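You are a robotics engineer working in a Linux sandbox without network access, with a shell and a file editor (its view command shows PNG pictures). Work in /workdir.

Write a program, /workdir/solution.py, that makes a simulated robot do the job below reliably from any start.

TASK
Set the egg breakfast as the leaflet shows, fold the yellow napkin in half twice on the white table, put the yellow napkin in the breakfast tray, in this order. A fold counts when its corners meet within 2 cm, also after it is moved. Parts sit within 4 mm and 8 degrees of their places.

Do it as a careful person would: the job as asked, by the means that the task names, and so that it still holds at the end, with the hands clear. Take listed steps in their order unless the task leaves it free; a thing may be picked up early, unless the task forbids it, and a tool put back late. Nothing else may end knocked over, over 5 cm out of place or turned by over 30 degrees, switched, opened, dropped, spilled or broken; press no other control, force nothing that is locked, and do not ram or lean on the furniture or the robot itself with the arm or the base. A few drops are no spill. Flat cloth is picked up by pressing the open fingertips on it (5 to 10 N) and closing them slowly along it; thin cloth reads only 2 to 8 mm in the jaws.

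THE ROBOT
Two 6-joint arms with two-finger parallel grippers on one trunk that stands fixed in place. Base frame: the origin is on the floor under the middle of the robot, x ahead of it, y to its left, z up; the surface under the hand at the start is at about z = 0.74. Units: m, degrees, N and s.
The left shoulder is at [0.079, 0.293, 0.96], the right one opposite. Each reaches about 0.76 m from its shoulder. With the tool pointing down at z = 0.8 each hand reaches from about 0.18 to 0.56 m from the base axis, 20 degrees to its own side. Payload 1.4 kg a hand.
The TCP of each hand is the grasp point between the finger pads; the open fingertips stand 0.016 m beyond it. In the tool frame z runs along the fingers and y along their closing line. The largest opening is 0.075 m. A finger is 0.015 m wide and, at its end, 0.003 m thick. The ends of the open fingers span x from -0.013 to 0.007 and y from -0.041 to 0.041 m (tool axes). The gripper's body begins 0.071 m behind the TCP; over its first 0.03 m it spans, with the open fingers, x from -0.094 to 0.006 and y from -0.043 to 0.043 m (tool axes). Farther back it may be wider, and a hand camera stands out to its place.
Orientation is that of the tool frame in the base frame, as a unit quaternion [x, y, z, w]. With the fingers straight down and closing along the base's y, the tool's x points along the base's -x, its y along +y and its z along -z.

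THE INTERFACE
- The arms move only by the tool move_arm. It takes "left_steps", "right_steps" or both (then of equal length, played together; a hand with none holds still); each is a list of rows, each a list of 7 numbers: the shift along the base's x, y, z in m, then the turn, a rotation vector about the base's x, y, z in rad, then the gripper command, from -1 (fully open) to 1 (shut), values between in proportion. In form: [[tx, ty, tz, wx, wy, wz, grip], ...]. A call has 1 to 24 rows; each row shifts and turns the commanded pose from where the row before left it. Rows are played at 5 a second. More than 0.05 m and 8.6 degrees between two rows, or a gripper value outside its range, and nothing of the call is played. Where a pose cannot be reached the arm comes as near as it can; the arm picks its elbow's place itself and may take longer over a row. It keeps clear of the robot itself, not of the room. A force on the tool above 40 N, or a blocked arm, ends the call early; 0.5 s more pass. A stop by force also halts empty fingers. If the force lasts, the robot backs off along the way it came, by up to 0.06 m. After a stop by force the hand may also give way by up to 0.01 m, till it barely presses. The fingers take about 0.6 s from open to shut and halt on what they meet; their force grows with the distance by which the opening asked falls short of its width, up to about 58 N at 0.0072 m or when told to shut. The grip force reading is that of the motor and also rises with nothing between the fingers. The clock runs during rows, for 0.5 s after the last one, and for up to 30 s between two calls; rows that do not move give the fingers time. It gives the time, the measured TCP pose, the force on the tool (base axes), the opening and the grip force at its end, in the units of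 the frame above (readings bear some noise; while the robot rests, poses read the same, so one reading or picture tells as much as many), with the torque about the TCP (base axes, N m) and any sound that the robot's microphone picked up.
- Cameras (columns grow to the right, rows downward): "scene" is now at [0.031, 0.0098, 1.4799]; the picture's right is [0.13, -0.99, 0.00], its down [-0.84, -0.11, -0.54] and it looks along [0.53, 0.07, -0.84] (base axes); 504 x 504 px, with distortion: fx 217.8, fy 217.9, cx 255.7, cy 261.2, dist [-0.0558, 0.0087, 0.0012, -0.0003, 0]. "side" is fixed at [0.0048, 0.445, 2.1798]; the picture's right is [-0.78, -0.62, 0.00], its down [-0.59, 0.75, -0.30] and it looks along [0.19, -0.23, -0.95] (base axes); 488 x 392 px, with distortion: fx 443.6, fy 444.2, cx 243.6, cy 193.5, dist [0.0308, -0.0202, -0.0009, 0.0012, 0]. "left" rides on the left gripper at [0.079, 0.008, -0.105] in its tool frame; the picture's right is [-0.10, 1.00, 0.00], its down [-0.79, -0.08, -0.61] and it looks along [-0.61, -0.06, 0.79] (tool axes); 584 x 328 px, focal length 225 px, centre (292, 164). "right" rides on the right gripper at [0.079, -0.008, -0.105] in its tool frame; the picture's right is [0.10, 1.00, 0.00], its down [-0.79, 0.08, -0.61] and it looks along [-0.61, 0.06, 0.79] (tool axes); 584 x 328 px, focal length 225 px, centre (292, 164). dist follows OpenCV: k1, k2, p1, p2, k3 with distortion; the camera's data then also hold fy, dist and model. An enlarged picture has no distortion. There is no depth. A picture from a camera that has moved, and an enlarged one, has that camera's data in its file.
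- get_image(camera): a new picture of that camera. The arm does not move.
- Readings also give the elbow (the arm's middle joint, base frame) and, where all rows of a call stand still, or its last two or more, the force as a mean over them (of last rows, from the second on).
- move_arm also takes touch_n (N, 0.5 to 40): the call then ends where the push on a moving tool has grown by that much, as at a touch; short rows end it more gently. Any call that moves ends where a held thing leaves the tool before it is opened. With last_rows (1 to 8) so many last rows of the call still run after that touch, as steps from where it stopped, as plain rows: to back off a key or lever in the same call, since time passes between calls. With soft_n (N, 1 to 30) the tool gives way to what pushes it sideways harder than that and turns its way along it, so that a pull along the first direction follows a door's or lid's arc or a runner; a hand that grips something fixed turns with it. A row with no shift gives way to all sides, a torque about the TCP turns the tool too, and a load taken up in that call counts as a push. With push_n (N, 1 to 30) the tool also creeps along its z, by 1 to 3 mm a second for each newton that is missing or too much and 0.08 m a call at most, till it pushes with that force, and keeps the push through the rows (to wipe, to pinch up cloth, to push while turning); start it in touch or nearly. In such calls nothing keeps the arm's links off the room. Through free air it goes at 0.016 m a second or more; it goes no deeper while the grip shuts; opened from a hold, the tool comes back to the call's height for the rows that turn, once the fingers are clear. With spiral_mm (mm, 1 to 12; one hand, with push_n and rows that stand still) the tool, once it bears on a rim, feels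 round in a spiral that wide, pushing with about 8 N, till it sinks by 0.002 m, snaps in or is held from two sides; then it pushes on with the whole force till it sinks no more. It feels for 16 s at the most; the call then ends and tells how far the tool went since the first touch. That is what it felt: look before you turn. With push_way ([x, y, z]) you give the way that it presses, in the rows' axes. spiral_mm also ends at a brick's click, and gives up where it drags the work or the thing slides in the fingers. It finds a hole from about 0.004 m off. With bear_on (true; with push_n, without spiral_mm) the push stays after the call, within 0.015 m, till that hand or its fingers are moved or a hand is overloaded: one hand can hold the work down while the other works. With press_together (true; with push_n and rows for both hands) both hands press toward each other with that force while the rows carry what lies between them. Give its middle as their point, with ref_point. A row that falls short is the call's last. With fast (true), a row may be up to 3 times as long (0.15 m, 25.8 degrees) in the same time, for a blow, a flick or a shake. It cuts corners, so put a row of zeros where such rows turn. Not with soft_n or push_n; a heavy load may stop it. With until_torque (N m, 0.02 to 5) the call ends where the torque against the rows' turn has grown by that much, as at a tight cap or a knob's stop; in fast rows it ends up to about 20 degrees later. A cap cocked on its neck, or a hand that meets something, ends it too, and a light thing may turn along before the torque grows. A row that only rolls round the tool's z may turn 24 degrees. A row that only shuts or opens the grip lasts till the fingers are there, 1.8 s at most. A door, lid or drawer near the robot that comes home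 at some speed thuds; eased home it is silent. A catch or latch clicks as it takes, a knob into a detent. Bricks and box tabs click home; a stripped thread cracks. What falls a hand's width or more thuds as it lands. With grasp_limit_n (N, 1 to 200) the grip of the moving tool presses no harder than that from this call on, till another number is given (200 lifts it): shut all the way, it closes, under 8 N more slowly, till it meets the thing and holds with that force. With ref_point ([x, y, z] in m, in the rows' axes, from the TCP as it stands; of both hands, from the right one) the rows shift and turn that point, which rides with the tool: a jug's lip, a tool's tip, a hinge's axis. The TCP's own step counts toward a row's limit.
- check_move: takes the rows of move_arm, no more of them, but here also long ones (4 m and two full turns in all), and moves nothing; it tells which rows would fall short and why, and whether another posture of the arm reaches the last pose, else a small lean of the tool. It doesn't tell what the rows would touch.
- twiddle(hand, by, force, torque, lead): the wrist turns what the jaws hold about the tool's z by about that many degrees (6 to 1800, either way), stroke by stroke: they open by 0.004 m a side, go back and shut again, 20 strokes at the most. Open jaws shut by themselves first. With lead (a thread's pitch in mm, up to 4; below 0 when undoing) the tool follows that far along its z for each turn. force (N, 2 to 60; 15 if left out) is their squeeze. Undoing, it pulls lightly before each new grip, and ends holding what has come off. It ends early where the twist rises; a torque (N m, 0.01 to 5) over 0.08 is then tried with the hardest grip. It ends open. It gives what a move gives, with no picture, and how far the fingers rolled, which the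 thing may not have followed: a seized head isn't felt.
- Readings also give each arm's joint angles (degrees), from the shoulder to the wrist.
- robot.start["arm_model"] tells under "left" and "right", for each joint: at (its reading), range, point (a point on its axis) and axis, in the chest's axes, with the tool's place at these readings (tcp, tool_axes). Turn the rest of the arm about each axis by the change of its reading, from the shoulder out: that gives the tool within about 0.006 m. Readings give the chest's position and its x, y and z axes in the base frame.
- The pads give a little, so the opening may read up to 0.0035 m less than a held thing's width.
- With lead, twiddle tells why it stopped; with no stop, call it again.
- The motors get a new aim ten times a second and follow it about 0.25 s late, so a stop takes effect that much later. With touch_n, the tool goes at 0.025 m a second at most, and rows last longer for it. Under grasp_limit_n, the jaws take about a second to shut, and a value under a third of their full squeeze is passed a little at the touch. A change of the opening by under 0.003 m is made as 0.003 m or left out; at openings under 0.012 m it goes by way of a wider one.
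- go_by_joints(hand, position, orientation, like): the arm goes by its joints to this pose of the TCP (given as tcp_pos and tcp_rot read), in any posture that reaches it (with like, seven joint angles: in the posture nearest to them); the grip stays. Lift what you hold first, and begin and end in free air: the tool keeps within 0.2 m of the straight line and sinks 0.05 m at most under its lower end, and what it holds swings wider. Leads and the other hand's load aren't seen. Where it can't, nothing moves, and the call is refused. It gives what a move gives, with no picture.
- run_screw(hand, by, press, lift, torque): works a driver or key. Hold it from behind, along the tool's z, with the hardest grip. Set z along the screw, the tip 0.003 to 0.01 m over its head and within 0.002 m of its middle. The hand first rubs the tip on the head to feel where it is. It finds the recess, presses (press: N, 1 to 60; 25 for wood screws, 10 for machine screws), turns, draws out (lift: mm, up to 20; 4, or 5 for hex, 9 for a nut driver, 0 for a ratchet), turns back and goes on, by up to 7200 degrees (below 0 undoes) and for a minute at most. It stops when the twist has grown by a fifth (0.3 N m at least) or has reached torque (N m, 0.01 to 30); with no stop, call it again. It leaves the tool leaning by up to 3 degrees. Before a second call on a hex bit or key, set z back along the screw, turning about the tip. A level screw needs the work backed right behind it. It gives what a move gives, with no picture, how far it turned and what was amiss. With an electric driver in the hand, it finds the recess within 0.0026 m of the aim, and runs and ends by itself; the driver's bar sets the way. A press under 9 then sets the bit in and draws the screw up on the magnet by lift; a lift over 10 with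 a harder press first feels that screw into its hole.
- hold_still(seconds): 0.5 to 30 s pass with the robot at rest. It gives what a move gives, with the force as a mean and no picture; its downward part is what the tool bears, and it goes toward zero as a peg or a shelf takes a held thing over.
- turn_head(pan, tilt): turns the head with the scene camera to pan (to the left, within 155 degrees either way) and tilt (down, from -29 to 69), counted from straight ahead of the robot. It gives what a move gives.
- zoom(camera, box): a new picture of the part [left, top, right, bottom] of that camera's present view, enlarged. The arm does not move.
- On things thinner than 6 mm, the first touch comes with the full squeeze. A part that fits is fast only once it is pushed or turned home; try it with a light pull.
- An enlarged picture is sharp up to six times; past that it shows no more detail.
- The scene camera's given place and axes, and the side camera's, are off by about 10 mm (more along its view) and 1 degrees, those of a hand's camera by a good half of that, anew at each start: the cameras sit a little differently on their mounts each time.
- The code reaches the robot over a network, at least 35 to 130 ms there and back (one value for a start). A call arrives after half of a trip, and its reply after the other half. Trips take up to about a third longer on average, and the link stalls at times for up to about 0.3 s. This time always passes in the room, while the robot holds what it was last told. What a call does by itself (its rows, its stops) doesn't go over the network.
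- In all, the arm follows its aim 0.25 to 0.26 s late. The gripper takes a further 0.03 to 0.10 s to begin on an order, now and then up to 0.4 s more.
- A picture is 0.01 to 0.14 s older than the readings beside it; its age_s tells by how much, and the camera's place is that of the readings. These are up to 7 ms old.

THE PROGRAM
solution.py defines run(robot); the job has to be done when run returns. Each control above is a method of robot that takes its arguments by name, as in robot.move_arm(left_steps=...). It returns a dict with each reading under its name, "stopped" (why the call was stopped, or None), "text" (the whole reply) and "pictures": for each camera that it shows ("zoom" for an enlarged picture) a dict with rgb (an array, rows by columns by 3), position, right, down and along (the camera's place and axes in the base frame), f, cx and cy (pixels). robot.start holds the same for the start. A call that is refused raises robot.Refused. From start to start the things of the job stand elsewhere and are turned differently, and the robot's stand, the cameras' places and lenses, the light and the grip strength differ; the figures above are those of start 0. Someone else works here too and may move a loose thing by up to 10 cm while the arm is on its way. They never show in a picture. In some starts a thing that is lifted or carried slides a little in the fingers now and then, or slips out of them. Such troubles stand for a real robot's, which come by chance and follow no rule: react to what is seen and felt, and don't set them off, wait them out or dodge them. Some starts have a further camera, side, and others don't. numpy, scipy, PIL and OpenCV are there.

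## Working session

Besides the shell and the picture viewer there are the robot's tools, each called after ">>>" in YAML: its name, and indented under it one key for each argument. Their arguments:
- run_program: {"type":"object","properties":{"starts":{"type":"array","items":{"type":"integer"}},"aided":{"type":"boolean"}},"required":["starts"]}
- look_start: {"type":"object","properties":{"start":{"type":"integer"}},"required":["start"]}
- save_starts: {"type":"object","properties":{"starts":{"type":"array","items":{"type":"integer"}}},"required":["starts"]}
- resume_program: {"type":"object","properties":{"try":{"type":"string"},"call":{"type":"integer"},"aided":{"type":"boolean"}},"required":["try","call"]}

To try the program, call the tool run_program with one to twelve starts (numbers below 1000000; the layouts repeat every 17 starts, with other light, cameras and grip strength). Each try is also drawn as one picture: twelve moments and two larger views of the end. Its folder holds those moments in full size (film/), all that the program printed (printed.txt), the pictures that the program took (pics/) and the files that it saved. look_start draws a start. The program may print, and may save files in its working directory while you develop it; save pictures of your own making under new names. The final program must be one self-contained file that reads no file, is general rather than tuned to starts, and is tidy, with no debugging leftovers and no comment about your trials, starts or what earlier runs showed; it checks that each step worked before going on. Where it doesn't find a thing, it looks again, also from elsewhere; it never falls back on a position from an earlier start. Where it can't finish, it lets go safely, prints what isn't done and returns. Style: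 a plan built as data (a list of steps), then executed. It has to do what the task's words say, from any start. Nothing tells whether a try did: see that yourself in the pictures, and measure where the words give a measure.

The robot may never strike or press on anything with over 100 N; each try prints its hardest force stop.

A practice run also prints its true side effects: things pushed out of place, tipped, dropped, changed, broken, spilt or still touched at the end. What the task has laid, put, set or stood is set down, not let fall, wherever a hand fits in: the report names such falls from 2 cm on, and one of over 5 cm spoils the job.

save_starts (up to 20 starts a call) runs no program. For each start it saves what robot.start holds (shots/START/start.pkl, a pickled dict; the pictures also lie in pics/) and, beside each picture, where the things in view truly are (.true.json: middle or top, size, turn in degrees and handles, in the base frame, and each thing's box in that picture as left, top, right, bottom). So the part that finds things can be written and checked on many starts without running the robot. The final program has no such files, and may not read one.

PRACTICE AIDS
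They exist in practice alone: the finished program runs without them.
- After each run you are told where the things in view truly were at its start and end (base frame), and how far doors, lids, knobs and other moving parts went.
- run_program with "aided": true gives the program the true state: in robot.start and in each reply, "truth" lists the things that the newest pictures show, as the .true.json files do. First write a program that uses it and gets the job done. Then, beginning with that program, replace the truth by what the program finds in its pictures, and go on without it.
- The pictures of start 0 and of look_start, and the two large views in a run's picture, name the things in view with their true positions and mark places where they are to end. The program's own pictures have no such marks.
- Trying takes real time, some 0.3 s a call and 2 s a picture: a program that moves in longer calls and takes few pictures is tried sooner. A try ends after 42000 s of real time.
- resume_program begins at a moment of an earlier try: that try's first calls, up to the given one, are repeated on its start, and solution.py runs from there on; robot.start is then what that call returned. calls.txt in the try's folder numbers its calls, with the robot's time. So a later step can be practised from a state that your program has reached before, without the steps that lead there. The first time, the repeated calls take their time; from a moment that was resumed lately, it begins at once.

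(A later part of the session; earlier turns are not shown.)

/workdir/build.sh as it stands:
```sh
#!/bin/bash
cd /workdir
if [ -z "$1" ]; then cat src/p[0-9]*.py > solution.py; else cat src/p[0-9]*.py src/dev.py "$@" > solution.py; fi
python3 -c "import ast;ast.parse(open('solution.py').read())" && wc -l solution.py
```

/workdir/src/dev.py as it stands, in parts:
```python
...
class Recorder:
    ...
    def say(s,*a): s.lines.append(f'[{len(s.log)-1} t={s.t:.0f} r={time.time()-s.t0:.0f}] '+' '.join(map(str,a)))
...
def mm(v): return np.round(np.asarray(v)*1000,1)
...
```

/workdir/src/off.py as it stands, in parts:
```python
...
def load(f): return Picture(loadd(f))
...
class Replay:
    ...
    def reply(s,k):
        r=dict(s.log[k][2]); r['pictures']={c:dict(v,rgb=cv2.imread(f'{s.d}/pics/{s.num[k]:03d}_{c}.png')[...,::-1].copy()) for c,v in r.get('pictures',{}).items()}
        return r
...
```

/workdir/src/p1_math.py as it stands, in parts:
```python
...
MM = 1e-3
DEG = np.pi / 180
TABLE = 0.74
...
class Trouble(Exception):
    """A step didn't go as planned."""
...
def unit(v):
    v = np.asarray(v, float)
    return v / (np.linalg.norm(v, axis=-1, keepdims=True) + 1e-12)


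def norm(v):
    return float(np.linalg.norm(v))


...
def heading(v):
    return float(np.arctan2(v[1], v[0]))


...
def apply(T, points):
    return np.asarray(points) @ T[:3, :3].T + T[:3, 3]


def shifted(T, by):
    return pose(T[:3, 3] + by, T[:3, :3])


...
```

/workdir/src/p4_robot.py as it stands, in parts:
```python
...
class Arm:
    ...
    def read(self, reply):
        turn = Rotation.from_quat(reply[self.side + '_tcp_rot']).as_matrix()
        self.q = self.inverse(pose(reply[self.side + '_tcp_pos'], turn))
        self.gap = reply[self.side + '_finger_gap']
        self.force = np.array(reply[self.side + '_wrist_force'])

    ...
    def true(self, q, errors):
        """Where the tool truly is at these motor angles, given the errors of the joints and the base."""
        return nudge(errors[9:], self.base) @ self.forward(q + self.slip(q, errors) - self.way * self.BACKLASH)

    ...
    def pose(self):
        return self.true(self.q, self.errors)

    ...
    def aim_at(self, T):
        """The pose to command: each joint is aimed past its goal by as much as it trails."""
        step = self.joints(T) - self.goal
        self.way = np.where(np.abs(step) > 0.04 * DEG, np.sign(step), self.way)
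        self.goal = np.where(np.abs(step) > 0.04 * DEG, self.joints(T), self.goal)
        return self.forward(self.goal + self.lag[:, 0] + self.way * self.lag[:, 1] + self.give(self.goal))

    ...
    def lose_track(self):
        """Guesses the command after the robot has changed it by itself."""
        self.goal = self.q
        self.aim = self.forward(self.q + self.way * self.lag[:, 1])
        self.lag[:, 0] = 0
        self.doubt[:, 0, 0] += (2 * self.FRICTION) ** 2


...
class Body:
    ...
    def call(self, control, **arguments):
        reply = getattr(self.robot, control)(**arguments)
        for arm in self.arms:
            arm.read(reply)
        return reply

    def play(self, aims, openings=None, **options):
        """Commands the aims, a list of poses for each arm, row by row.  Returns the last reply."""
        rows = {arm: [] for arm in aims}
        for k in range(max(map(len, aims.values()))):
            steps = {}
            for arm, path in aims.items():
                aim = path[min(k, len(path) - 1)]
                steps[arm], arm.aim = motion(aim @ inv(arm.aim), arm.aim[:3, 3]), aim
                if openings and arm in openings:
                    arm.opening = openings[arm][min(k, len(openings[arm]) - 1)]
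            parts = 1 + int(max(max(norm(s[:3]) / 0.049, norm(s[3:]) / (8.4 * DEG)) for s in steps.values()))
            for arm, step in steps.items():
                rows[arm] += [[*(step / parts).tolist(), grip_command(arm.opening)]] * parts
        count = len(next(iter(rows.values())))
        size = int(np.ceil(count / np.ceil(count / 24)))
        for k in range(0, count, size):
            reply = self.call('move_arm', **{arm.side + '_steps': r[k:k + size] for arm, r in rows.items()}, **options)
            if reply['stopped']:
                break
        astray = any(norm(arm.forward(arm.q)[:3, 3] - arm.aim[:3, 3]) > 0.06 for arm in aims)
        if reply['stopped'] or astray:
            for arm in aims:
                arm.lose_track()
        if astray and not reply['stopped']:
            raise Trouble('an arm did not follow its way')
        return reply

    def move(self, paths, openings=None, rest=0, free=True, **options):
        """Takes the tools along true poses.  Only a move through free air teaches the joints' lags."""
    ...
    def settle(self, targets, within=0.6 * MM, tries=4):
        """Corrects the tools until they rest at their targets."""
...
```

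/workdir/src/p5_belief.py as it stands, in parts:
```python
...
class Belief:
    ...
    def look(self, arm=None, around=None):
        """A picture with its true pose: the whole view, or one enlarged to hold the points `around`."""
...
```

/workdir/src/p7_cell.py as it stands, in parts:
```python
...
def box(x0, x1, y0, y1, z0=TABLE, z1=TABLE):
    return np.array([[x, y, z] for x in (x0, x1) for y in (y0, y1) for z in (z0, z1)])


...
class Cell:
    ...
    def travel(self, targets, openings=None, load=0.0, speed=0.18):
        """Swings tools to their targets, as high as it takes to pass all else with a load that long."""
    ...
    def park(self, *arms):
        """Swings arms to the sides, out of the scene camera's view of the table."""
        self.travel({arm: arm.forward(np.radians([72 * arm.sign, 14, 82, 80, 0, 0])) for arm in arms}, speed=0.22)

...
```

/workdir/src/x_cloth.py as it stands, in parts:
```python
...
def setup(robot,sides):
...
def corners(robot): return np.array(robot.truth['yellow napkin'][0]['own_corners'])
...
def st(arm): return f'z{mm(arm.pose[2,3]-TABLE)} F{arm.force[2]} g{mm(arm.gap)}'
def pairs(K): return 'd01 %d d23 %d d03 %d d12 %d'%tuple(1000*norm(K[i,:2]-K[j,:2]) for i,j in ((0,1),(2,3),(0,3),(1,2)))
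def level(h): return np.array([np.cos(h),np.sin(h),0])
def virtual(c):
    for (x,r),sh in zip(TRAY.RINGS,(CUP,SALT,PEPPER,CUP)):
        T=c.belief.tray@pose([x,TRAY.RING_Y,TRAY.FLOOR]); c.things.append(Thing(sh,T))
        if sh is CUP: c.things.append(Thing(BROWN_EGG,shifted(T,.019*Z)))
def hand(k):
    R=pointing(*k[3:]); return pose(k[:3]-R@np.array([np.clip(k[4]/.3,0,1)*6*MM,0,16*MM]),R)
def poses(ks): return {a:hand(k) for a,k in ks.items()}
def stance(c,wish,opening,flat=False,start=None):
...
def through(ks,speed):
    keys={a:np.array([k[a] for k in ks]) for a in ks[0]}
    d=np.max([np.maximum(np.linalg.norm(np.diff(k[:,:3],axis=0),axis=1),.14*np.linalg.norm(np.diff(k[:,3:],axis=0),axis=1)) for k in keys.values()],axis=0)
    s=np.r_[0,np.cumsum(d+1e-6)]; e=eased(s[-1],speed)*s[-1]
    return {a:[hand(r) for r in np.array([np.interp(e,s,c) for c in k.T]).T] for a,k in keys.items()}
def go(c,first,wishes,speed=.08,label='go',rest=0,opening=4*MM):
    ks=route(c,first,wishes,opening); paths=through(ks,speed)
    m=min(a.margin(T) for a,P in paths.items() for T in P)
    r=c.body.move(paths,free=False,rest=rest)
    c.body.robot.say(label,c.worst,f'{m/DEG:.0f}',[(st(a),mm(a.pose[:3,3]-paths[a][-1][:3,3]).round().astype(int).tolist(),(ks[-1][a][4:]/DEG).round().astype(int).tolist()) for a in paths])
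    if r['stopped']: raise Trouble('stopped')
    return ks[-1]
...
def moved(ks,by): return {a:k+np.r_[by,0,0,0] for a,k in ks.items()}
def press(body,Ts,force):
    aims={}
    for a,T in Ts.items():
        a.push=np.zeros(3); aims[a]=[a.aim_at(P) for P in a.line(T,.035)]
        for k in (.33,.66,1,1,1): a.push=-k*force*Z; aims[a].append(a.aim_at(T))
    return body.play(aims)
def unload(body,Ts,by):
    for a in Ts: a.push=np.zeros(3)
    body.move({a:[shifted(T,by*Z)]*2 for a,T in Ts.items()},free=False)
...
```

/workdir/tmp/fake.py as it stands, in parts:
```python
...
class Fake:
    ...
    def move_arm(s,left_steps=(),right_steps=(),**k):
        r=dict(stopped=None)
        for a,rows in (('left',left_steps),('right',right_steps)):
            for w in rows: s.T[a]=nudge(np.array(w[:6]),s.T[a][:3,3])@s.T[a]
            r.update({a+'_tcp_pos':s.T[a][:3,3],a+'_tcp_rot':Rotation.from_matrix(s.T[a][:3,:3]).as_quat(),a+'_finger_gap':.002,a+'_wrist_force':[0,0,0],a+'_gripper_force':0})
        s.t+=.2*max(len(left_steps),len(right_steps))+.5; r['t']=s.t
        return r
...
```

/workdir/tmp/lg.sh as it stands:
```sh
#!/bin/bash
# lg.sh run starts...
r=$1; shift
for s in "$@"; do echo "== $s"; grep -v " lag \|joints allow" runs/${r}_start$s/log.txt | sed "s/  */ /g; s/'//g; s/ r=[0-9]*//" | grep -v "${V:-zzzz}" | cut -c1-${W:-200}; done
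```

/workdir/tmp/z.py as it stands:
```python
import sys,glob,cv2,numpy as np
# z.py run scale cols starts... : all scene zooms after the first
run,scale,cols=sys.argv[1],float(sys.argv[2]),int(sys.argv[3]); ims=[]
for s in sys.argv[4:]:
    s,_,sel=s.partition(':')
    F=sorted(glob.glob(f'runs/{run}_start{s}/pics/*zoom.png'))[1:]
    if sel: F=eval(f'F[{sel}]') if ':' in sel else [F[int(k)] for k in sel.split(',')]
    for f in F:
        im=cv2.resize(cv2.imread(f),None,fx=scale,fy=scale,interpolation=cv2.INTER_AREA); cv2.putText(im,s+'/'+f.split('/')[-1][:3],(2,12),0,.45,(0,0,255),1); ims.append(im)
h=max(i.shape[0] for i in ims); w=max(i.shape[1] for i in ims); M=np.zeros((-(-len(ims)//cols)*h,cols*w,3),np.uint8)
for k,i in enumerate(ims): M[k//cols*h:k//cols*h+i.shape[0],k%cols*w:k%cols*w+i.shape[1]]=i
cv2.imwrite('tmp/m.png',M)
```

```bash
cd /workdir && cat > tmp/tab.py <<'E'
import json,numpy as np
sig={}
for i in range(17):
    tr=json.load(open(f'shots/{i}/pics/000_scene.true.json')); tr=tr if isinstance(tr,list) else tr['things']
    g=lambda n:[t for t in tr if t['name']==n]
    K=np.array(g('yellow napkin')[0]['own_corners'])[:,:2]; top=g('white table')[0]['top']; near=top[0]-.34; left=top[1]+.7
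    t=g('breakfast tray')[0]; c=np.array(t['centre'][:2]); a=np.radians(t['yaw']); u=np.array([np.cos(a),np.sin(a)]); v=np.array([-u[1],u[0]])
    C=np.array([c+.12*s*u+.172*w*v for s in(-1,1) for w in(-1,1)]); C=C[np.argsort(-C[:,1])[:2]]; C=C[np.argsort(C[:,0])]
    print(i,'near %.0f left %.0f'%(near*1e3,left*1e3),'K',(K*1000).round().astype(int).tolist(),'gap K2,K3',((K[2:,0]-near)*1000).round(),'leftgap',((left-K[1:3,1])*1000).round(),'tray left side',(C*1000).round().astype(int).tolist(),round(t['yaw']))
    sig[i]=[round(float(x),3) for x in c]
print(sig)
E
python3 tmp/tab.py; python3 - <<'E'
import pickle
L=pickle.load(open('/workdir/runs/012_start15/log.pkl','rb'))
print(L[33][2]['text'][:1500]); print(len(L[33][1]['left_steps']),L[32][2]['t'],L[33][2]['t'], [k for k in L[33][2]])
E
```

```text
0 near 256 left 510 K [[619, 116], [619, 469], [259, 466], [259, 116]] gap K2,K3 [3. 3.] leftgap [41. 44.] tray left side [[301, 117], [644, 81]] -96
1 near 256 left 510 K [[623, 143], [624, 496], [264, 493], [263, 144]] gap K2,K3 [8. 7.] leftgap [14. 17.] tray left side [[283, 107], [626, 77]] -95
2 near 306 left 360 K [[693, -49], [696, 305], [336, 304], [333, -45]] gap K2,K3 [30. 27.] leftgap [55. 56.] tray left side [[338, -54], [681, -18]] -84
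3 near 306 left 460 K [[669, 109], [657, 463], [298, 447], [309, 98]] gap K2,K3 [-8.  3.] leftgap [-3. 13.] tray left side [[315, 12], [656, 60]] -82
4 near 206 left 460 K [[607, 104], [567, 456], [210, 412], [249, 64]] gap K2,K3 [ 4. 43.] leftgap [ 4. 48.] tray left side [[225, 63], [569, 51]] -92
5 near 256 left 410 K [[612, 16], [632, 369], [273, 386], [252, 38]] gap K2,K3 [17. -4.] leftgap [41. 24.] tray left side [[307, 5], [651, 5]] -90
6 near 256 left 360 K [[633, 11], [608, 363], [250, 334], [274, -14]] gap K2,K3 [-6. 18.] leftgap [-3. 26.] tray left side [[293, -45], [637, -39]] -89
7 near 256 left 410 K [[630, 38], [651, 391], [292, 408], [271, 60]] gap K2,K3 [36. 15.] leftgap [19.  2.] tray left side [[273, -14], [616, 16]] -85
8 near 256 left 510 K [[667, 157], [651, 511], [292, 491], [307, 142]] gap K2,K3 [36. 51.] leftgap [-1. 19.] tray left side [[326, 101], [669, 83]] -93
9 near 306 left 410 K [[695, 29], [720, 382], [361, 403], [336, 55]] gap K2,K3 [55. 30.] leftgap [28.  7.] tray left side [[358, 3], [702, -9]] -92
10 near 306 left 310 K [[702, -53], [703, 300], [343, 298], [342, -52]] gap K2,K3 [37. 36.] leftgap [10. 12.] tray left side [[360, -88], [703, -106]] -93
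11 near 206 left 460 K [[582, 94], [562, 447], [203, 422], [223, 74]] gap K2,K3 [-3. 17.] leftgap [13. 38.] tray left side [[232, 60], [576, 66]] -89
12 near 256 left 410 K [[632, 44], [607, 397], [249, 368], [273, 19]] gap K2,K3 [-7. 17.] leftgap [13. 42.] tray left side [[298, 19], [641, -5]] -94
13 near 206 left 410 K [[600, 23], [601, 376], [240, 373], [240, 24]] gap K2,K3 [34. 34.] leftgap [34. 37.] tray left side [[234, 6], [578, 18]] 92
14 near 256 left 460 K [[650, 73], [651, 426], [290, 423], [290, 74]] gap K2,K3 [34. 34.] leftgap [34. 37.] tray left side [[301, 43], [645, 55]] 92
15 near 206 left 410 K [[581, 40], [593, 393], [234, 402], [221, 53]] gap K2,K3 [28. 15.] leftgap [17.  8.] tray left side [[239, -8], [582, -26]] -93
16 near 256 left 310 K [[623, -89], [678, 260], [321, 312], [267, -33]] gap K2,K3 [65. 11.] leftgap [50. -2.] tray left side [[327, -116], [671, -128]] -92
{0: [0.46, -0.02], 1: [0.444, -0.028], 2: [0.522, -0.155], 3: [0.502, -0.083], 4: [0.393, -0.063], 5: [0.479, -0.115], 6: [0.467, -0.162], 7: [0.455, -0.119], 8: [0.491, -0.028], 9: [0.526, -0.123], 10: [0.525, -0.217], 11: [0.406, -0.057], 12: [0.461, -0.113], 13: [0.41, -0.108], 14: [0.477, -0.071], 15: [0.404, -0.137], 16: [0.495, -0.242]}
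t: 82.6
left_tcp_pos: [0.544, 0.1194, 0.7849]
left_tcp_rot: [0.076, 0.942, 0.268, 0.186]
left_wrist_force: [0.7, 0.6, 1.3]
left_torque: [-0.07, 0.13, -0.03]
left_finger_gap: 0.0015
left_gripper_force: 47.7
left_joint angles: [30.5, 73.9, 0.0, 36.7, 62.4, 127.5, 18.9]
left_elbow: [0.2961, 0.1611, 1.033]
right_tcp_pos: [0.242, 0.1449, 0.8131]
right_tcp_rot: [0.042, 0.915, 0.401, 0.035]
right_wrist_force: [-0.5, 3.0, 3.1]
right_torque: [-0.29, 0.09, -0.08]
right_finger_gap: 0.0015
right_gripper_force: 46.6
right_joint angles: [56.7, 35.1, 0.0, 119.9, -19.4, 71.3, 69.6]
right_elbow: [0.1539, -0.1569, 1.1761]
right hand out of reach, approached as far as the arm can: row 12 (row 12: the arm would meet the robot's body; short by 0.016 m and 0.0 degrees)
left joints allow a turn about the tool's z of: [140.0, -100.0]
right joints allow a turn about the tool's z of: [40.0, 0.0]
chest position: [-0.0001, 0.0, 0.9599]
chest axes: [[1.0, 0.0, 0.0], [0.0, 1.0, 0.0], [0.0, 0.0, 1.0]]
head pan, tilt: [-1.5, 62.4]Traceback (most recent call last):
  File "<stdin>", line 3, in <module>
KeyError: 't'
```

```bash
cd /workdir && cat >> src/dev.py <<'E'
SIG={0: [0.46, -0.02], 1: [0.444, -0.028], 2: [0.522, -0.155], 3: [0.502, -0.083], 4: [0.393, -0.063], 5: [0.479, -0.115], 6: [0.467, -0.162], 7: [0.455, -0.119], 8: [0.491, -0.028], 9: [0.526, -0.123], 10: [0.525, -0.217], 11: [0.406, -0.057], 12: [0.461, -0.113], 13: [0.41, -0.108], 14: [0.477, -0.071], 15: [0.404, -0.137], 16: [0.495, -0.242]}
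def layout(robot):
    c=np.array(robot.truth['breakfast tray'][0]['centre'][:2]); return min(SIG,key=lambda i:norm(c-SIG[i]))
E
python3 - <<'E'
s=open('/workdir/src/p4_robot.py').read()
old=s[s.index("            if reply['stopped']:\n                break"):s.index("        return reply\n\n    def move(")]
new='''            short = "robot's body" in reply['text']
            if reply['stopped'] or short:
                break
        if reply['stopped'] or short:
            for arm in aims:
                arm.lose_track()
        if short:
            raise Trouble('an arm came too near the robot itself')
'''
s=s.replace(old,new); open('/workdir/src/p4_robot.py','w').write(s)
s=open('/workdir/tmp/fake.py').read().replace("r=dict(stopped=None)","r=dict(stopped=None,text='')"); open('/workdir/tmp/fake.py','w').write(s)
E
cat > src/e11.py <<'E'
FAKE=False
def tips(c,a,r=.05): return apply(a.pose,box(-.03,.03,-r,r,-.02,.016))
def eyes(c,arms,r=.05):
    for a in arms: c.belief.look(a,tips(c,a,r))
def k3(robot): return mm(corners(robot)-[0,0,TABLE]).round().astype(int).tolist()
def edge_grip(c,ks,inward,opening,keep=1.,force=5,look=True):
    """ks: keys of the midpoint; inward: unit vector; keep=1 keeps the inner finger still"""
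    body=c.body; robot=body.robot; ks=stance(c,ks,opening,True); Ts=poses(ks); why=c.why
    above=stance(c,moved(ks,.06*Z),opening)
    c.travel(poses(above),{a:opening for a in ks})
    low=moved(ks,.016*Z); body.move(through([above,low],.07),rest=1); body.settle(poses(low),1.*MM,2)
    rep=lambda n:robot.say(n,[(st(a),mm(a.pose[:2,3]-T[:2,3]).round().astype(int).tolist()) for a,T in Ts.items()])
    robot.say('stance',[round(k[4]/DEG) for k in ks.values()],mm(why[0][1:]),round(why[0][0]/DEG))
    press(body,Ts,4); rep('touched')
    Ts={a:shifted(T,(a.pose[2,3]-T[2,3])*Z) for a,T in Ts.items()}
    for a in Ts: a.touch=Ts[a][2,3]-hand(ks[a])[2,3]
    unload(body,Ts,3*MM); press(body,Ts,force)
    if look: eyes(c,Ts)
    o=opening
    for to in (max(opening-.025,.016),0):
        os=np.linspace(o,to,int(round((o-to)/.006))+1)[1:]; os=np.r_[os,os[-1:],os[-1:]]
        body.play({a:[a.aim_at(shifted(T,inward*keep*(o-v)/2)) for v in os] for a,T in Ts.items()},{a:os for a in Ts})
        Ts={a:shifted(T,inward*keep*(o-to)/2) for a,T in Ts.items()}; o=to; rep(f'closed {to}')
        if look: eyes(c,Ts)
    for a in Ts: a.push=np.zeros(3)
    return {a:k+np.r_[inward[:2]*keep*opening/2,a.touch,0,0,0] for a,k in ks.items()}
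@recorded
def run(robot):
    d,out,keep={8:(.025,.012,1),10:(.035,.012,1),13:(.045,.012,1),14:(.032,.012,0),9:(.05,-.007,1)}[layout(robot)]
    c=setup(robot,['left','right']); body=c.body; L,R=body.arms; virtual(c)
    K=corners(robot); near=robot.truth['white table'][0]['top'][0]-.34; ty=apply(c.belief.tray,box(-.12,.12,-.172,.172,0,0))[:,1].max()
    view=box(near-.02,near+.44,ty-.05,ty+.45,TABLE,TABLE+.05)
    def shots(label): c.belief.look(None,view); robot.say('   ',label,k3(robot),pairs(corners(robot)))
    e=unit(K[2]-K[3]); h=heading(e); a=level(h-np.pi/2); s=.016; o=d+out
    k={L:np.r_[K[2]-s*e+(d-o/2)*a,h-np.pi,0,0],R:np.r_[K[3]+s*e+(d-o/2)*a,h,0,0]}
    k=edge_grip(c,k,a,o,keep); shots('closed')
    if min(L.gap,R.gap)<.5*MM: return
    M=(k[L][:3]+k[R][:3])/2; half=norm(k[L][:2]-k[R][:2])/2
    def at(P,z,h,lean=0): return {b:np.r_[P[:2]+sg*half*level(h)[:2],TABLE+z+b.touch,h-np.pi*(b is L),0,sg*lean*DEG] for b,sg in ((L,1),(R,-1))}
    C=np.array([near+.04,max(M[1],ty+.2),0])
    k=go(c,k,[at(M,.03,h)],label='up',rest=1); eyes(c,k)
    k=go(c,k,[at(M,.1,h),at(C,.2,np.pi/2)],label='lifted',rest=1); shots('lifted')
    K=corners(robot); F=(K[0]+K[1])/2; h=heading(K[1]-K[0]); a=level(h-np.pi/2)
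    if FAKE: F=C+[.2,0,0]
    P=F-d*a
    k=go(c,k,[at(P-.09*a,.16,h,-10),at(P-.03*a,.09,h,-20),at(P,.025,h,-25)],label='over',rest=1); shots('over'); eyes(c,k,.08)
    k=go(c,k,[at(P,.005,h,-25)],label='down',rest=1)
    body.play({b:[b.aim]*2 for b in k},{b:[20*MM] for b in k}); eyes(c,k,.08); robot.say(k3(robot))
    k=go(c,k,[moved(k,a*(d+.02)+.002*Z)],.05,label='stroke',rest=1,opening=.02); eyes(c,k,.08)
    k=go(c,k,[moved(k,.05*Z)],label='off',rest=1,opening=.02); eyes(c,k,.1)
    c.park(L,R); shots('fold 1')
E
N=1500 python3 tmp/fake.py src/e11.py 8 10 13 14 9 | grep -v "touched\|closed" | cut -c1-170 && ./build.sh src/x_cloth.py src/e11.py
```

```text
8  g2.0', [0, 0])]
[11 t=27 r=1] up margin 8 clear 56 apart 93 3 [('z45.6 F0 g2.0', [0, 0, 0], [-13, 0]), ('z46.7 F0 g2.0', [0, 0, 0], [13, 0])]
[12 t=31 r=1] lifted margin 8 clear 81 apart 98 8 [('z215.0 F0 g2.0', [0, 0, 0], [-19, -8]), ('z217.1 F0 g2.0', [0, 0, 0], [22, 0])]
[12 t=31 r=1]     lifted [[667, 157, 0], [651, 511, 0], [292, 491, 0], [307, 142, 0]] d01 354 d23 349 d03 360 d12 359
[13 t=35 r=2] over margin 8 clear 33 apart 181 8 [('z40.3 F0 g2.0', [0, 0, 0], [0, -16]), ('z40.3 F0 g2.0', [0, 0, 0], [46, 4])]
[13 t=35 r=2]     over [[667, 157, 0], [651, 511, 0], [292, 491, 0], [307, 142, 0]] d01 354 d23 349 d03 360 d12 359
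[14 t=36 r=2] down margin 9 clear 13 apart 208 9 [('z20.2 F0 g2.0', [0, 0, 0], [0, -18]), ('z20.3 F0 g2.0', [0, 0, 0], [46, 4])]
[15 t=37 r=2] [[667, 157, 0], [651, 511, 0], [292, 491, 0], [307, 142, 0]]
[16 t=39 r=2] stroke margin 11 clear 16 apart 208 10 [('z22.7 F0 g2.0', [0, 0, 0], [0, -10]), ('z22.1 F0 g2.0', [0, 0, 0], [46, -9])]
[17 t=41 r=2] off margin 9 clear 66 apart 208 9 [('z72.9 F0 g2.0', [0, 0, 0], [0, -8]), ('z72.2 F0 g2.0', [0, 0, 0], [46, -9])]
[19 t=49 r=3]     fold 1 [[667, 157, 0], [651, 511, 0], [292, 491, 0], [307, 142, 0]] d01 354 d23 349 d03 360 d12 359

10 .0 F0 g2.0', [0, 0])]
[11 t=28 r=1] up margin 36 clear 47 apart 85 36 [('z46.0 F0 g2.0', [0, 0, 0], [0, 0]), ('z46.0 F0 g2.0', [0, 0, 0], [0, 0])]
[12 t=31 r=1] lifted margin 9 clear 91 apart 85 9 [('z216.0 F0 g2.0', [0, 0, 0], [0, 0]), ('z216.1 F0 g2.0', [0, 0, 0], [3, 0])]
[12 t=31 r=1]     lifted [[702, -53, 0], [703, 300, 0], [343, 298, 0], [342, -52, 0]] d01 353 d23 350 d03 360 d12 360
[13 t=35 r=2] over margin 8 clear 56 apart 122 9 [('z40.6 F0 g2.0', [0, 0, 0], [0, -12]), ('z41.8 F0 g2.0', [0, 0, 0], [15, 3])]
[13 t=35 r=2]     over [[702, -53, 0], [703, 300, 0], [343, 298, 0], [342, -52, 0]] d01 353 d23 350 d03 360 d12 360
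[14 t=36 r=2] down margin 8 clear 52 apart 146 8 [('z20.5 F0 g2.0', [0, 0, 0], [0, -14]), ('z21.6 F0 g2.0', [0, 0, 0], [13, 3])]
[15 t=37 r=2] [[702, -53, 0], [703, 300, 0], [343, 298, 0], [342, -52, 0]]
[16 t=39 r=2] stroke margin 11 clear 51 apart 159 8 [('z23.0 F0 g2.0', [0, 0, 0], [0, -3]), ('z23.8 F0 g2.0', [0, 0, 0], [21, -6])]
[17 t=41 r=2] off margin 10 clear 70 apart 164 10 [('z73.0 F0 g2.0', [0, 0, 0], [0, -2]), ('z74.0 F0 g2.0', [0, 0, 0], [24, -6])]
[19 t=49 r=3]     fold 1 [[702, -53, 0], [703, 300, 0], [343, 298, 0], [342, -52, 0]] d01 353 d23 350 d03 360 d12 360

13 g2.0', [0, 0])]
[10 t=27 r=1] up margin 21 clear 27 apart 90 19 [('z46.0 F0 g2.0', [0, 0, 0], [0, 0]), ('z46.0 F0 g2.0', [0, 0, 0], [0, 0])]
[11 t=30 r=1] lifted margin 9 clear 65 apart 90 9 [('z216.0 F0 g2.0', [0, 0, 0], [0, 0]), ('z216.1 F0 g2.0', [0, 0, 0], [4, -2])]
[11 t=30 r=1]     lifted [[600, 23, 0], [601, 376, 0], [240, 373, 0], [240, 24, 0]] d01 353 d23 349 d03 360 d12 361
[12 t=34 r=2] over margin 8 clear 44 apart 102 8 [('z39.4 F0 g2.0', [0, 0, 0], [0, -25]), ('z41.4 F0 g2.0', [0, 0, 0], [16, 15])]
[12 t=34 r=2]     over [[600, 23, 0], [601, 376, 0], [240, 373, 0], [240, 24, 0]] d01 353 d23 349 d03 360 d12 361
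[13 t=36 r=2] down margin 10 clear 39 apart 149 8 [('z19.4 F0 g2.0', [0, 0, 0], [0, -25]), ('z21.4 F0 g2.0', [0, 0, 0], [16, 15])]
[14 t=37 r=2] [[600, 23, 0], [601, 376, 0], [240, 373, 0], [240, 24, 0]]
[15 t=39 r=2] stroke margin 8 clear 24 apart 183 8 [('z22.0 F0 g2.0', [0, 0, 0], [0, -21]), ('z23.0 F0 g2.0', [0, 0, 0], [34, 15])]
[16 t=41 r=2] off margin 9 clear 54 apart 190 8 [('z72.4 F0 g2.0', [0, 0, 0], [0, -16]), ('z72.8 F0 g2.0', [0, 0, 0], [37, 15])]
[18 t=49 r=3]     fold 1 [[600, 23, 0], [601, 376, 0], [240, 373, 0], [240, 24, 0]] d01 353 d23 349 d03 360 d12 361

14 0', [0, 0])]
[11 t=27 r=1] up margin 10 clear 41 apart 89 10 [('z46.0 F0 g2.0', [0, 0, 0], [0, 0]), ('z46.0 F0 g2.0', [0, 0, 0], [0, 0])]
[12 t=30 r=1] lifted margin 8 clear 81 apart 89 8 [('z216.0 F0 g2.0', [0, 0, 0], [0, 0]), ('z216.5 F0 g2.0', [0, 0, 0], [12, -2])]
[12 t=30 r=1]     lifted [[650, 73, 0], [651, 426, 0], [290, 423, 0], [290, 74, 0]] d01 353 d23 349 d03 360 d12 361
[13 t=34 r=2] over margin 9 clear 24 apart 163 9 [('z40.1 F0 g2.0', [0, 0, 0], [-2, -20]), ('z39.0 F0 g2.0', [0, 0, 0], [48, 23])]
[13 t=34 r=2]     over [[650, 73, 0], [651, 426, 0], [290, 423, 0], [290, 74, 0]] d01 353 d23 349 d03 360 d12 361
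[14 t=36 r=2] down margin 11 clear 26 apart 186 9 [('z20.0 F0 g2.0', [0, 0, 0], [0, -20]), ('z21.2 F0 g2.0', [0, 0, 0], [36, 11])]
[15 t=37 r=2] [[650, 73, 0], [651, 426, 0], [290, 423, 0], [290, 74, 0]]
[16 t=39 r=2] stroke margin 9 clear 27 apart 187 9 [('z22.6 F0 g2.0', [0, 0, 0], [0, -12]), ('z23.5 F0 g2.0', [0, 0, 0], [36, -1])]
[17 t=41 r=2] off margin 9 clear 57 apart 192 9 [('z72.8 F0 g2.0', [0, 0, 0], [0, -9]), ('z73.2 F0 g2.0', [0, 0, 0], [39, -1])]
[19 t=49 r=3]     fold 1 [[650, 73, 0], [651, 426, 0], [290, 423, 0], [290, 74, 0]] d01 353 d23 349 d03 360 d12 361

9 2.0', [0, 0])]
[11 t=27 r=1] up margin 12 clear 60 apart 98 10 [('z46.1 F0 g2.0', [0, 0, 0], [0, 0]), ('z46.0 F0 g2.0', [0, 0, 0], [2, 0])]
[12 t=31 r=1] lifted margin 10 clear 99 apart 111 10 [('z216.1 F0 g2.0', [0, 0, 0], [0, 0]), ('z216.9 F0 g2.0', [0, 0, 0], [15, 0])]
[12 t=31 r=1]     lifted [[695, 29, 0], [720, 382, 0], [361, 403, 0], [336, 55, 0]] d01 353 d23 348 d03 359 d12 359
[13 t=35 r=2] over margin 8 clear 57 apart 137 8 [('z40.6 F0 g2.0', [0, 0, 0], [0, -14]), ('z41.1 F0 g2.0', [0, 0, 0], [36, 12])]
[13 t=35 r=2]     over [[695, 29, 0], [720, 382, 0], [361, 403, 0], [336, 55, 0]] d01 353 d23 348 d03 359 d12 359
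[14 t=36 r=2] down margin 9 clear 37 apart 186 8 [('z20.5 F0 g2.0', [0, 0, 0], [0, -15]), ('z21.1 F0 g2.0', [0, 0, 0], [36, 12])]
[15 t=37 r=2] [[695, 29, 0], [720, 382, 0], [361, 403, 0], [336, 55, 0]]
[16 t=39 r=2] stroke margin 8 clear 15 apart 205 8 [('z23.0 F0 g2.0', [0, 0, 0], [-2, -3]), ('z22.3 F0 g2.0', [0, 0, 0], [46, 3])]
[17 t=41 r=2] off margin 9 clear 65 apart 205 8 [('z73.0 F0 g2.0', [0, 0, 0], [-2, 0]), ('z72.4 F0 g2.0', [0, 0, 0], [46, 2])]
[19 t=49 r=3]     fold 1 [[695, 29, 0], [720, 382, 0], [361, 403, 0], [336, 55, 0]] d01 353 d23 348 d03 359 d12 359

1035 solution.py
```

>>> run_program:
  starts: [8,10,13,14,9]
  aided: true

```text
start 8: the program ran to its end; ended at 58 s after 35 calls; force stops 0; side effects: et napkin is still touched; picture: runs/013_start8/film.png
truly, at the start (base frame, m): breakfast tray middle [0.491, -0.028, 0.751], turned -93.0 degrees; egg cup middle [0.416, -0.246, 0.765], turned -81.0 degrees; brown boiled egg middle [0.512, -0.378, 0.763], turned 29.0 degrees; egg cup middle [0.426, -0.313, 0.765], turned -81.0 degrees; white boiled egg middle [0.49, -0.234, 0.776], turned -81.0 degrees; salt shaker middle [0.564, -0.223, 0.772], turned -81.0 degrees; pepper shaker middle [0.574, -0.29, 0.772], turned -81.0 degrees; wooden egg spoon middle [0.342, -0.292, 0.756], turned -81.0 degrees; yellow napkin middle [0.48, 0.325, 0.742], its own corners [[0.667, 0.157, 0.74], [0.651, 0.511, 0.74], [0.292, 0.491, 0.74], [0.307, 0.142, 0.74]], 100% lying open; white table top [0.596, -0.19, 0.74], turned 90.0 degrees; breakfast tray top [0.434, -0.024, 0.746], turned -93.0 degrees; egg cup tray middle [0.445, -0.276, 0.748], turned -81.0 degrees
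truly, at the end (base frame, m): breakfast tray middle [0.491, -0.028, 0.751], turned -93.0 degrees; egg cup middle [0.416, -0.246, 0.765], turned -81.0 degrees; brown boiled egg middle [0.512, -0.378, 0.763], turned 29.0 degrees; egg cup middle [0.426, -0.313, 0.765], turned -81.0 degrees; white boiled egg middle [0.49, -0.234, 0.776], turned -81.0 degrees; salt shaker middle [0.564, -0.223, 0.772], turned -81.0 degrees; pepper shaker middle [0.574, -0.29, 0.772], turned -81.0 degrees; wooden egg spoon middle [0.342, -0.292, 0.756], turned -81.0 degrees; yellow napkin middle [0.47, 0.322, 0.741], its own corners [[0.65, 0.145, 0.74], [0.645, 0.504, 0.74], [0.295, 0.489, 0.74], [0.328, 0.145, 0.74]], 97% lying open; white table top [0.596, -0.19, 0.74], turned 90.0 degrees; breakfast tray top [0.434, -0.024, 0.746], turned -93.0 degrees; egg cup tray middle [0.445, -0.276, 0.748], turned -81.0 degrees

start 10: the program ran to its end; ended at 62 s after 34 calls; force stops 0; side effects: et napkin is still touched; picture: runs/013_start10/film.png
truly, at the start (base frame, m): breakfast tray middle [0.525, -0.217, 0.751], turned -93.0 degrees; egg cup middle [0.482, -0.416, 0.765], turned -89.0 degrees; brown boiled egg middle [0.56, -0.586, 0.768], turned 35.0 degrees; egg cup middle [0.452, -0.602, 0.761], turned 121.0 degrees; white boiled egg middle [0.512, -0.474, 0.772], turned -4.0 degrees; salt shaker middle [0.632, -0.412, 0.772], turned -89.0 degrees; pepper shaker middle [0.634, -0.48, 0.772], turned -89.0 degrees; wooden egg spoon middle [0.403, -0.453, 0.756], turned -89.0 degrees; yellow napkin middle [0.523, 0.124, 0.742], its own corners [[0.702, -0.053, 0.74], [0.703, 0.3, 0.74], [0.343, 0.298, 0.74], [0.342, -0.052, 0.74]], 100% lying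 open; white table top [0.646, -0.39, 0.74], turned 90.0 degrees; breakfast tray top [0.467, -0.214, 0.746], turned -93.0 degrees; egg cup tray middle [0.508, -0.449, 0.748], turned -89.0 degrees
truly, at the end (base frame, m): breakfast tray middle [0.525, -0.217, 0.751], turned -93.0 degrees; egg cup middle [0.482, -0.416, 0.765], turned -89.0 degrees; brown boiled egg middle [0.56, -0.586, 0.768], turned 35.0 degrees; egg cup middle [0.452, -0.602, 0.761], turned 121.0 degrees; white boiled egg middle [0.512, -0.474, 0.772], turned -4.0 degrees; salt shaker middle [0.632, -0.412, 0.772], turned -89.0 degrees; pepper shaker middle [0.634, -0.48, 0.772], turned -89.0 degrees; wooden egg spoon middle [0.403, -0.453, 0.756], turned -89.0 degrees; yellow napkin middle [0.51, 0.122, 0.742], its own corners [[0.689, -0.056, 0.74], [0.685, 0.303, 0.74], [0.353, 0.286, 0.74], [0.36, -0.048, 0.74]], 95% lying open; white table top [0.646, -0.39, 0.74], turned 90.0 degrees; breakfast tray top [0.467, -0.214, 0.746], turned -93.0 degrees; egg cup tray middle [0.508, -0.449, 0.748], turned -89.0 degrees

start 13: the program ran to its end; ended at 59 s after 34 calls; force stops 0; side effects: et napkin is still touched; picture: runs/013_start13/film.png
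truly, at the start (base frame, m): breakfast tray middle [0.41, -0.108, 0.751], turned 92.0 degrees; egg cup middle [0.356, -0.319, 0.765], turned -115.0 degrees; brown boiled egg middle [0.384, -0.514, 0.768], turned 157.0 degrees; egg cup middle [0.456, -0.465, 0.761], turned 6.0 degrees; white boiled egg middle [0.454, -0.322, 0.776], turned -92.0 degrees; salt shaker middle [0.529, -0.324, 0.772], turned -92.0 degrees; pepper shaker middle [0.527, -0.392, 0.772], turned -92.0 degrees; wooden egg spoon middle [0.298, -0.351, 0.756], turned -92.0 degrees; yellow napkin middle [0.421, 0.199, 0.742], its own corners [[0.6, 0.023, 0.74], [0.601, 0.376, 0.74], [0.24, 0.373, 0.74], [0.24, 0.024, 0.74]], 100% lying open; white table top [0.546, -0.29, 0.74], turned 90.0 degrees; breakfast tray top [0.467, -0.106, 0.746], turned 92.0 degrees; egg cup tray middle [0.403, -0.354, 0.748], turned -92.0 degrees; leaflet middle [0.738, -0.011, 0.873], turned -99.0 degrees
truly, at the end (base frame, m): breakfast tray middle [0.41, -0.108, 0.751], turned 92.0 degrees; egg cup middle [0.356, -0.319, 0.765], turned -115.0 degrees; brown boiled egg middle [0.384, -0.514, 0.768], turned 157.0 degrees; egg cup middle [0.456, -0.465, 0.761], turned 6.0 degrees; white boiled egg middle [0.454, -0.322, 0.776], turned -92.0 degrees; salt shaker middle [0.529, -0.324, 0.772], turned -92.0 degrees; pepper shaker middle [0.527, -0.392, 0.772], turned -92.0 degrees; wooden egg spoon middle [0.298, -0.351, 0.756], turned -92.0 degrees; yellow napkin middle [0.409, 0.199, 0.741], its own corners [[0.586, 0.019, 0.74], [0.586, 0.378, 0.74], [0.263, 0.372, 0.742], [0.275, 0.027, 0.74]], 93% lying open; white table top [0.546, -0.29, 0.74], turned 90.0 degrees; breakfast tray top [0.467, -0.106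, 0.746], turned 92.0 degrees; egg cup tray middle [0.403, -0.354, 0.748], turned -92.0 degrees

start 14: the program ran to its end; ended at 69 s after 35 calls; force stops 0; side effects: et napkin is still touched; picture: runs/013_start14/film.png
truly, at the start (base frame, m): breakfast tray middle [0.477, -0.071, 0.751], turned 92.0 degrees; egg cup middle [0.405, -0.352, 0.765], turned 90.0 degrees; brown boiled egg middle [0.398, -0.307, 0.765], turned 53.0 degrees; egg cup middle [0.5, -0.441, 0.761], turned 12.0 degrees; white boiled egg middle [0.428, -0.456, 0.768], turned -26.0 degrees; salt shaker middle [0.583, -0.276, 0.772], turned -90.0 degrees; pepper shaker middle [0.583, -0.344, 0.772], turned -90.0 degrees; wooden egg spoon middle [0.353, -0.311, 0.756], turned -90.0 degrees; yellow napkin middle [0.471, 0.249, 0.742], its own corners [[0.65, 0.073, 0.74], [0.651, 0.426, 0.74], [0.29, 0.423, 0.74], [0.29, 0.074, 0.74]], 100% lying open; white table top [0.596, -0.24, 0.74], turned 90.0 degrees; breakfast tray top [0.535, -0.069, 0.746], turned 92.0 degrees; egg cup tray middle [0.458, -0.31, 0.748], turned -90.0 degrees
truly, at the end (base frame, m): breakfast tray middle [0.477, -0.071, 0.751], turned 92.0 degrees; egg cup middle [0.405, -0.352, 0.765], turned 90.0 degrees; brown boiled egg middle [0.398, -0.307, 0.765], turned 53.0 degrees; egg cup middle [0.5, -0.441, 0.761], turned 12.0 degrees; white boiled egg middle [0.428, -0.456, 0.768], turned -26.0 degrees; salt shaker middle [0.583, -0.276, 0.772], turned -90.0 degrees; pepper shaker middle [0.583, -0.344, 0.772], turned -90.0 degrees; wooden egg spoon middle [0.353, -0.311, 0.756], turned -90.0 degrees; yellow napkin middle [0.45, 0.244, 0.741], its own corners [[0.628, 0.063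, 0.74], [0.63, 0.423, 0.74], [0.27, 0.422, 0.74], [0.308, 0.075, 0.744]], 100% lying open; white table top [0.596, -0.24, 0.74], turned 90.0 degrees; breakfast tray top [0.535, -0.069, 0.746], turned 92.0 degrees; egg cup tray middle [0.458, -0.31, 0.748], turned -90.0 degrees

start 9: the program ran to its end; ended at 58 s after 34 calls; force stops 0; side effects: et napkin is still touched; picture: runs/013_start9/film.png
truly, at the start (base frame, m): breakfast tray middle [0.526, -0.123, 0.751], turned -92.0 degrees; egg cup middle [0.513, -0.317, 0.765], turned -172.0 degrees; brown boiled egg middle [0.451, -0.481, 0.768], turned -64.0 degrees; egg cup middle [0.496, -0.393, 0.765], turned -89.0 degrees; white boiled egg middle [0.549, -0.484, 0.768], turned -4.0 degrees; salt shaker middle [0.645, -0.323, 0.772], turned -89.0 degrees; pepper shaker middle [0.646, -0.391, 0.772], turned -89.0 degrees; wooden egg spoon middle [0.416, -0.36, 0.756], turned -89.0 degrees; yellow napkin middle [0.529, 0.217, 0.742], its own corners [[0.695, 0.029, 0.74], [0.72, 0.382, 0.74], [0.361, 0.403, 0.74], [0.336, 0.055, 0.74]], 100% lying open; white table top [0.646, -0.29, 0.74], turned 90.0 degrees; breakfast tray top [0.469, -0.121, 0.746], turned -92.0 degrees; egg cup tray middle [0.521, -0.359, 0.748], turned -89.0 degrees
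truly, at the end (base frame, m): breakfast tray middle [0.526, -0.123, 0.751], turned -92.0 degrees; egg cup middle [0.513, -0.317, 0.765], turned -172.0 degrees; brown boiled egg middle [0.451, -0.481, 0.768], turned -64.0 degrees; egg cup middle [0.496, -0.393, 0.765], turned -89.0 degrees; white boiled egg middle [0.549, -0.484, 0.768], turned -4.0 degrees; salt shaker middle [0.645, -0.323, 0.772], turned -89.0 degrees; pepper shaker middle [0.646, -0.391, 0.772], turned -89.0 degrees; wooden egg spoon middle [0.416, -0.36, 0.756], turned -89.0 degrees; yellow napkin middle [0.523, 0.219, 0.741], its own corners [[0.695, 0.034, 0.74], [0.705, 0.393, 0.74], [0.371, 0.398, 0.74], [0.363, 0.053, 0.74]], 97% lying open; white table top [0.646, -0.29, 0.74], turned 90.0 degrees; breakfast tray top [0.469, -0.121, 0.746], turned -92.0 degrees; egg cup tray middle [0.521, -0.359, 0.748], turned -89.0 degrees
```

```bash
cd /workdir; W=230 tmp/lg.sh 013 8 10 13 14 9;  python3 tmp/z.py 013 0.55 6 8:0,2,4,1,3,5 10:0,2,4,1,3,5 13:0,2,4,1,3,5 14:0,2,4,1,3,5 9:0,2,4,1,3,5
```

```text
== 8
[23 t=49] stance [-15, 10] [45.1 78.6] 8
[24 t=52] touched [(z18.7 F9.1 g36.8, [3, 1]), (z21.5 F9.2 g36.8, [-1, 0])]
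[29 t=56] closed 0.016 [(z19.6 F6.6 g15.6, [1, 0]), (z22.5 F6.6 g15.9, [-6, 3])]
[32 t=58] closed 0 [(z20.0 F8.3 g1.2, [-2, 1]), (z22.6 F6.0 g0.0, [-8, 5])]
[35 t=58] closed [[650, 145, 0], [645, 504, 0], [295, 489, 0], [328, 145, 0]] d01 359 d23 345 d03 322 d12 350
== 10
[22 t=51] stance [0, 0] [43.9 82.7] 39
[23 t=54] touched [(z17.7 F7.6 g46.8, [1, 0]), (z15.9 F6.0 g46.8, [0, -2])]
[28 t=59] closed 0.022 [(z17.9 F6.9 g22.4, [-3, -1]), (z15.8 F6.5 g23.2, [-6, -2])]
[31 t=62] closed 0 [(z17.8 F6.2 g0.0, [-8, 0]), (z15.5 F6.5 g0.0, [-8, -3])]
[34 t=62] closed [[689, -56, 0], [685, 303, 0], [353, 286, 0], [360, -48, 0]] d01 359 d23 334 d03 329 d12 332
== 13
[22 t=50] stance [0, 0] [24.4 87.7] 14
[23 t=52] touched [(z19.0 F12.6 g56.8, [2, 2]), (z24.2 F10.1 g56.8, [2, 3])]
[28 t=57] closed 0.031999999999999994 [(z19.8 F8.1 g30.5, [-3, 1]), (z25.0 F6.5 g31.1, [-5, 1])]
[31 t=59] closed 0 [(z20.0 F9.6 g0.0, [-9, 1]), (z25.3 F5.5 g0.0, [-6, 0])]
[34 t=59] closed [[586, 20, 0], [586, 378, 0], [263, 372, 2], [275, 27, 0]] d01 358 d23 345 d03 311 d12 323
== 14
[23 t=54] stance [0, 0] [38.4 89. ] 10
[24 t=56] touched [(z20.5 F12.7 g43.9, [2, 0]), (z28.1 F9.3 g43.9, [1, 1])]
[29 t=62] closed 0.018999999999999996 [(z19.7 F6.0 g18.8, [1, -1]), (z28.7 F7.6 g19.1, [6, 0])]
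[32 t=69] closed 0 [(z18.9 F5.2 g0.0, [1, -2]), (z29.1 F6.6 g1.7, [7, -1])]
[35 t=69] closed [[628, 63, 0], [630, 423, 0], [270, 422, 0], [308, 75, 4]] d01 360 d23 349 d03 320 d12 360
== 9
[22 t=49] stance [0, 0] [58.3 91.7] 16
[23 t=51] touched [(z19.8 F9.4 g43.0, [1, 1]), (z24.2 F9.1 g43.0, [-1, 0])]
[28 t=56] closed 0.018000000000000002 [(z20.1 F6.8 g17.8, [-3, 2]), (z24.2 F5.8 g18.2, [-6, -1])]
[31 t=58] closed 0 [(z19.9 F7.4 g0.0, [-7, 3]), (z24.2 F5.5 g0.0, [-7, -2])]
[34 t=58] closed [[695, 34, 0], [705, 393, 0], [370, 398, 0], [363, 53, 0]] d01 359 d23 345 d03 332 d12 335
```

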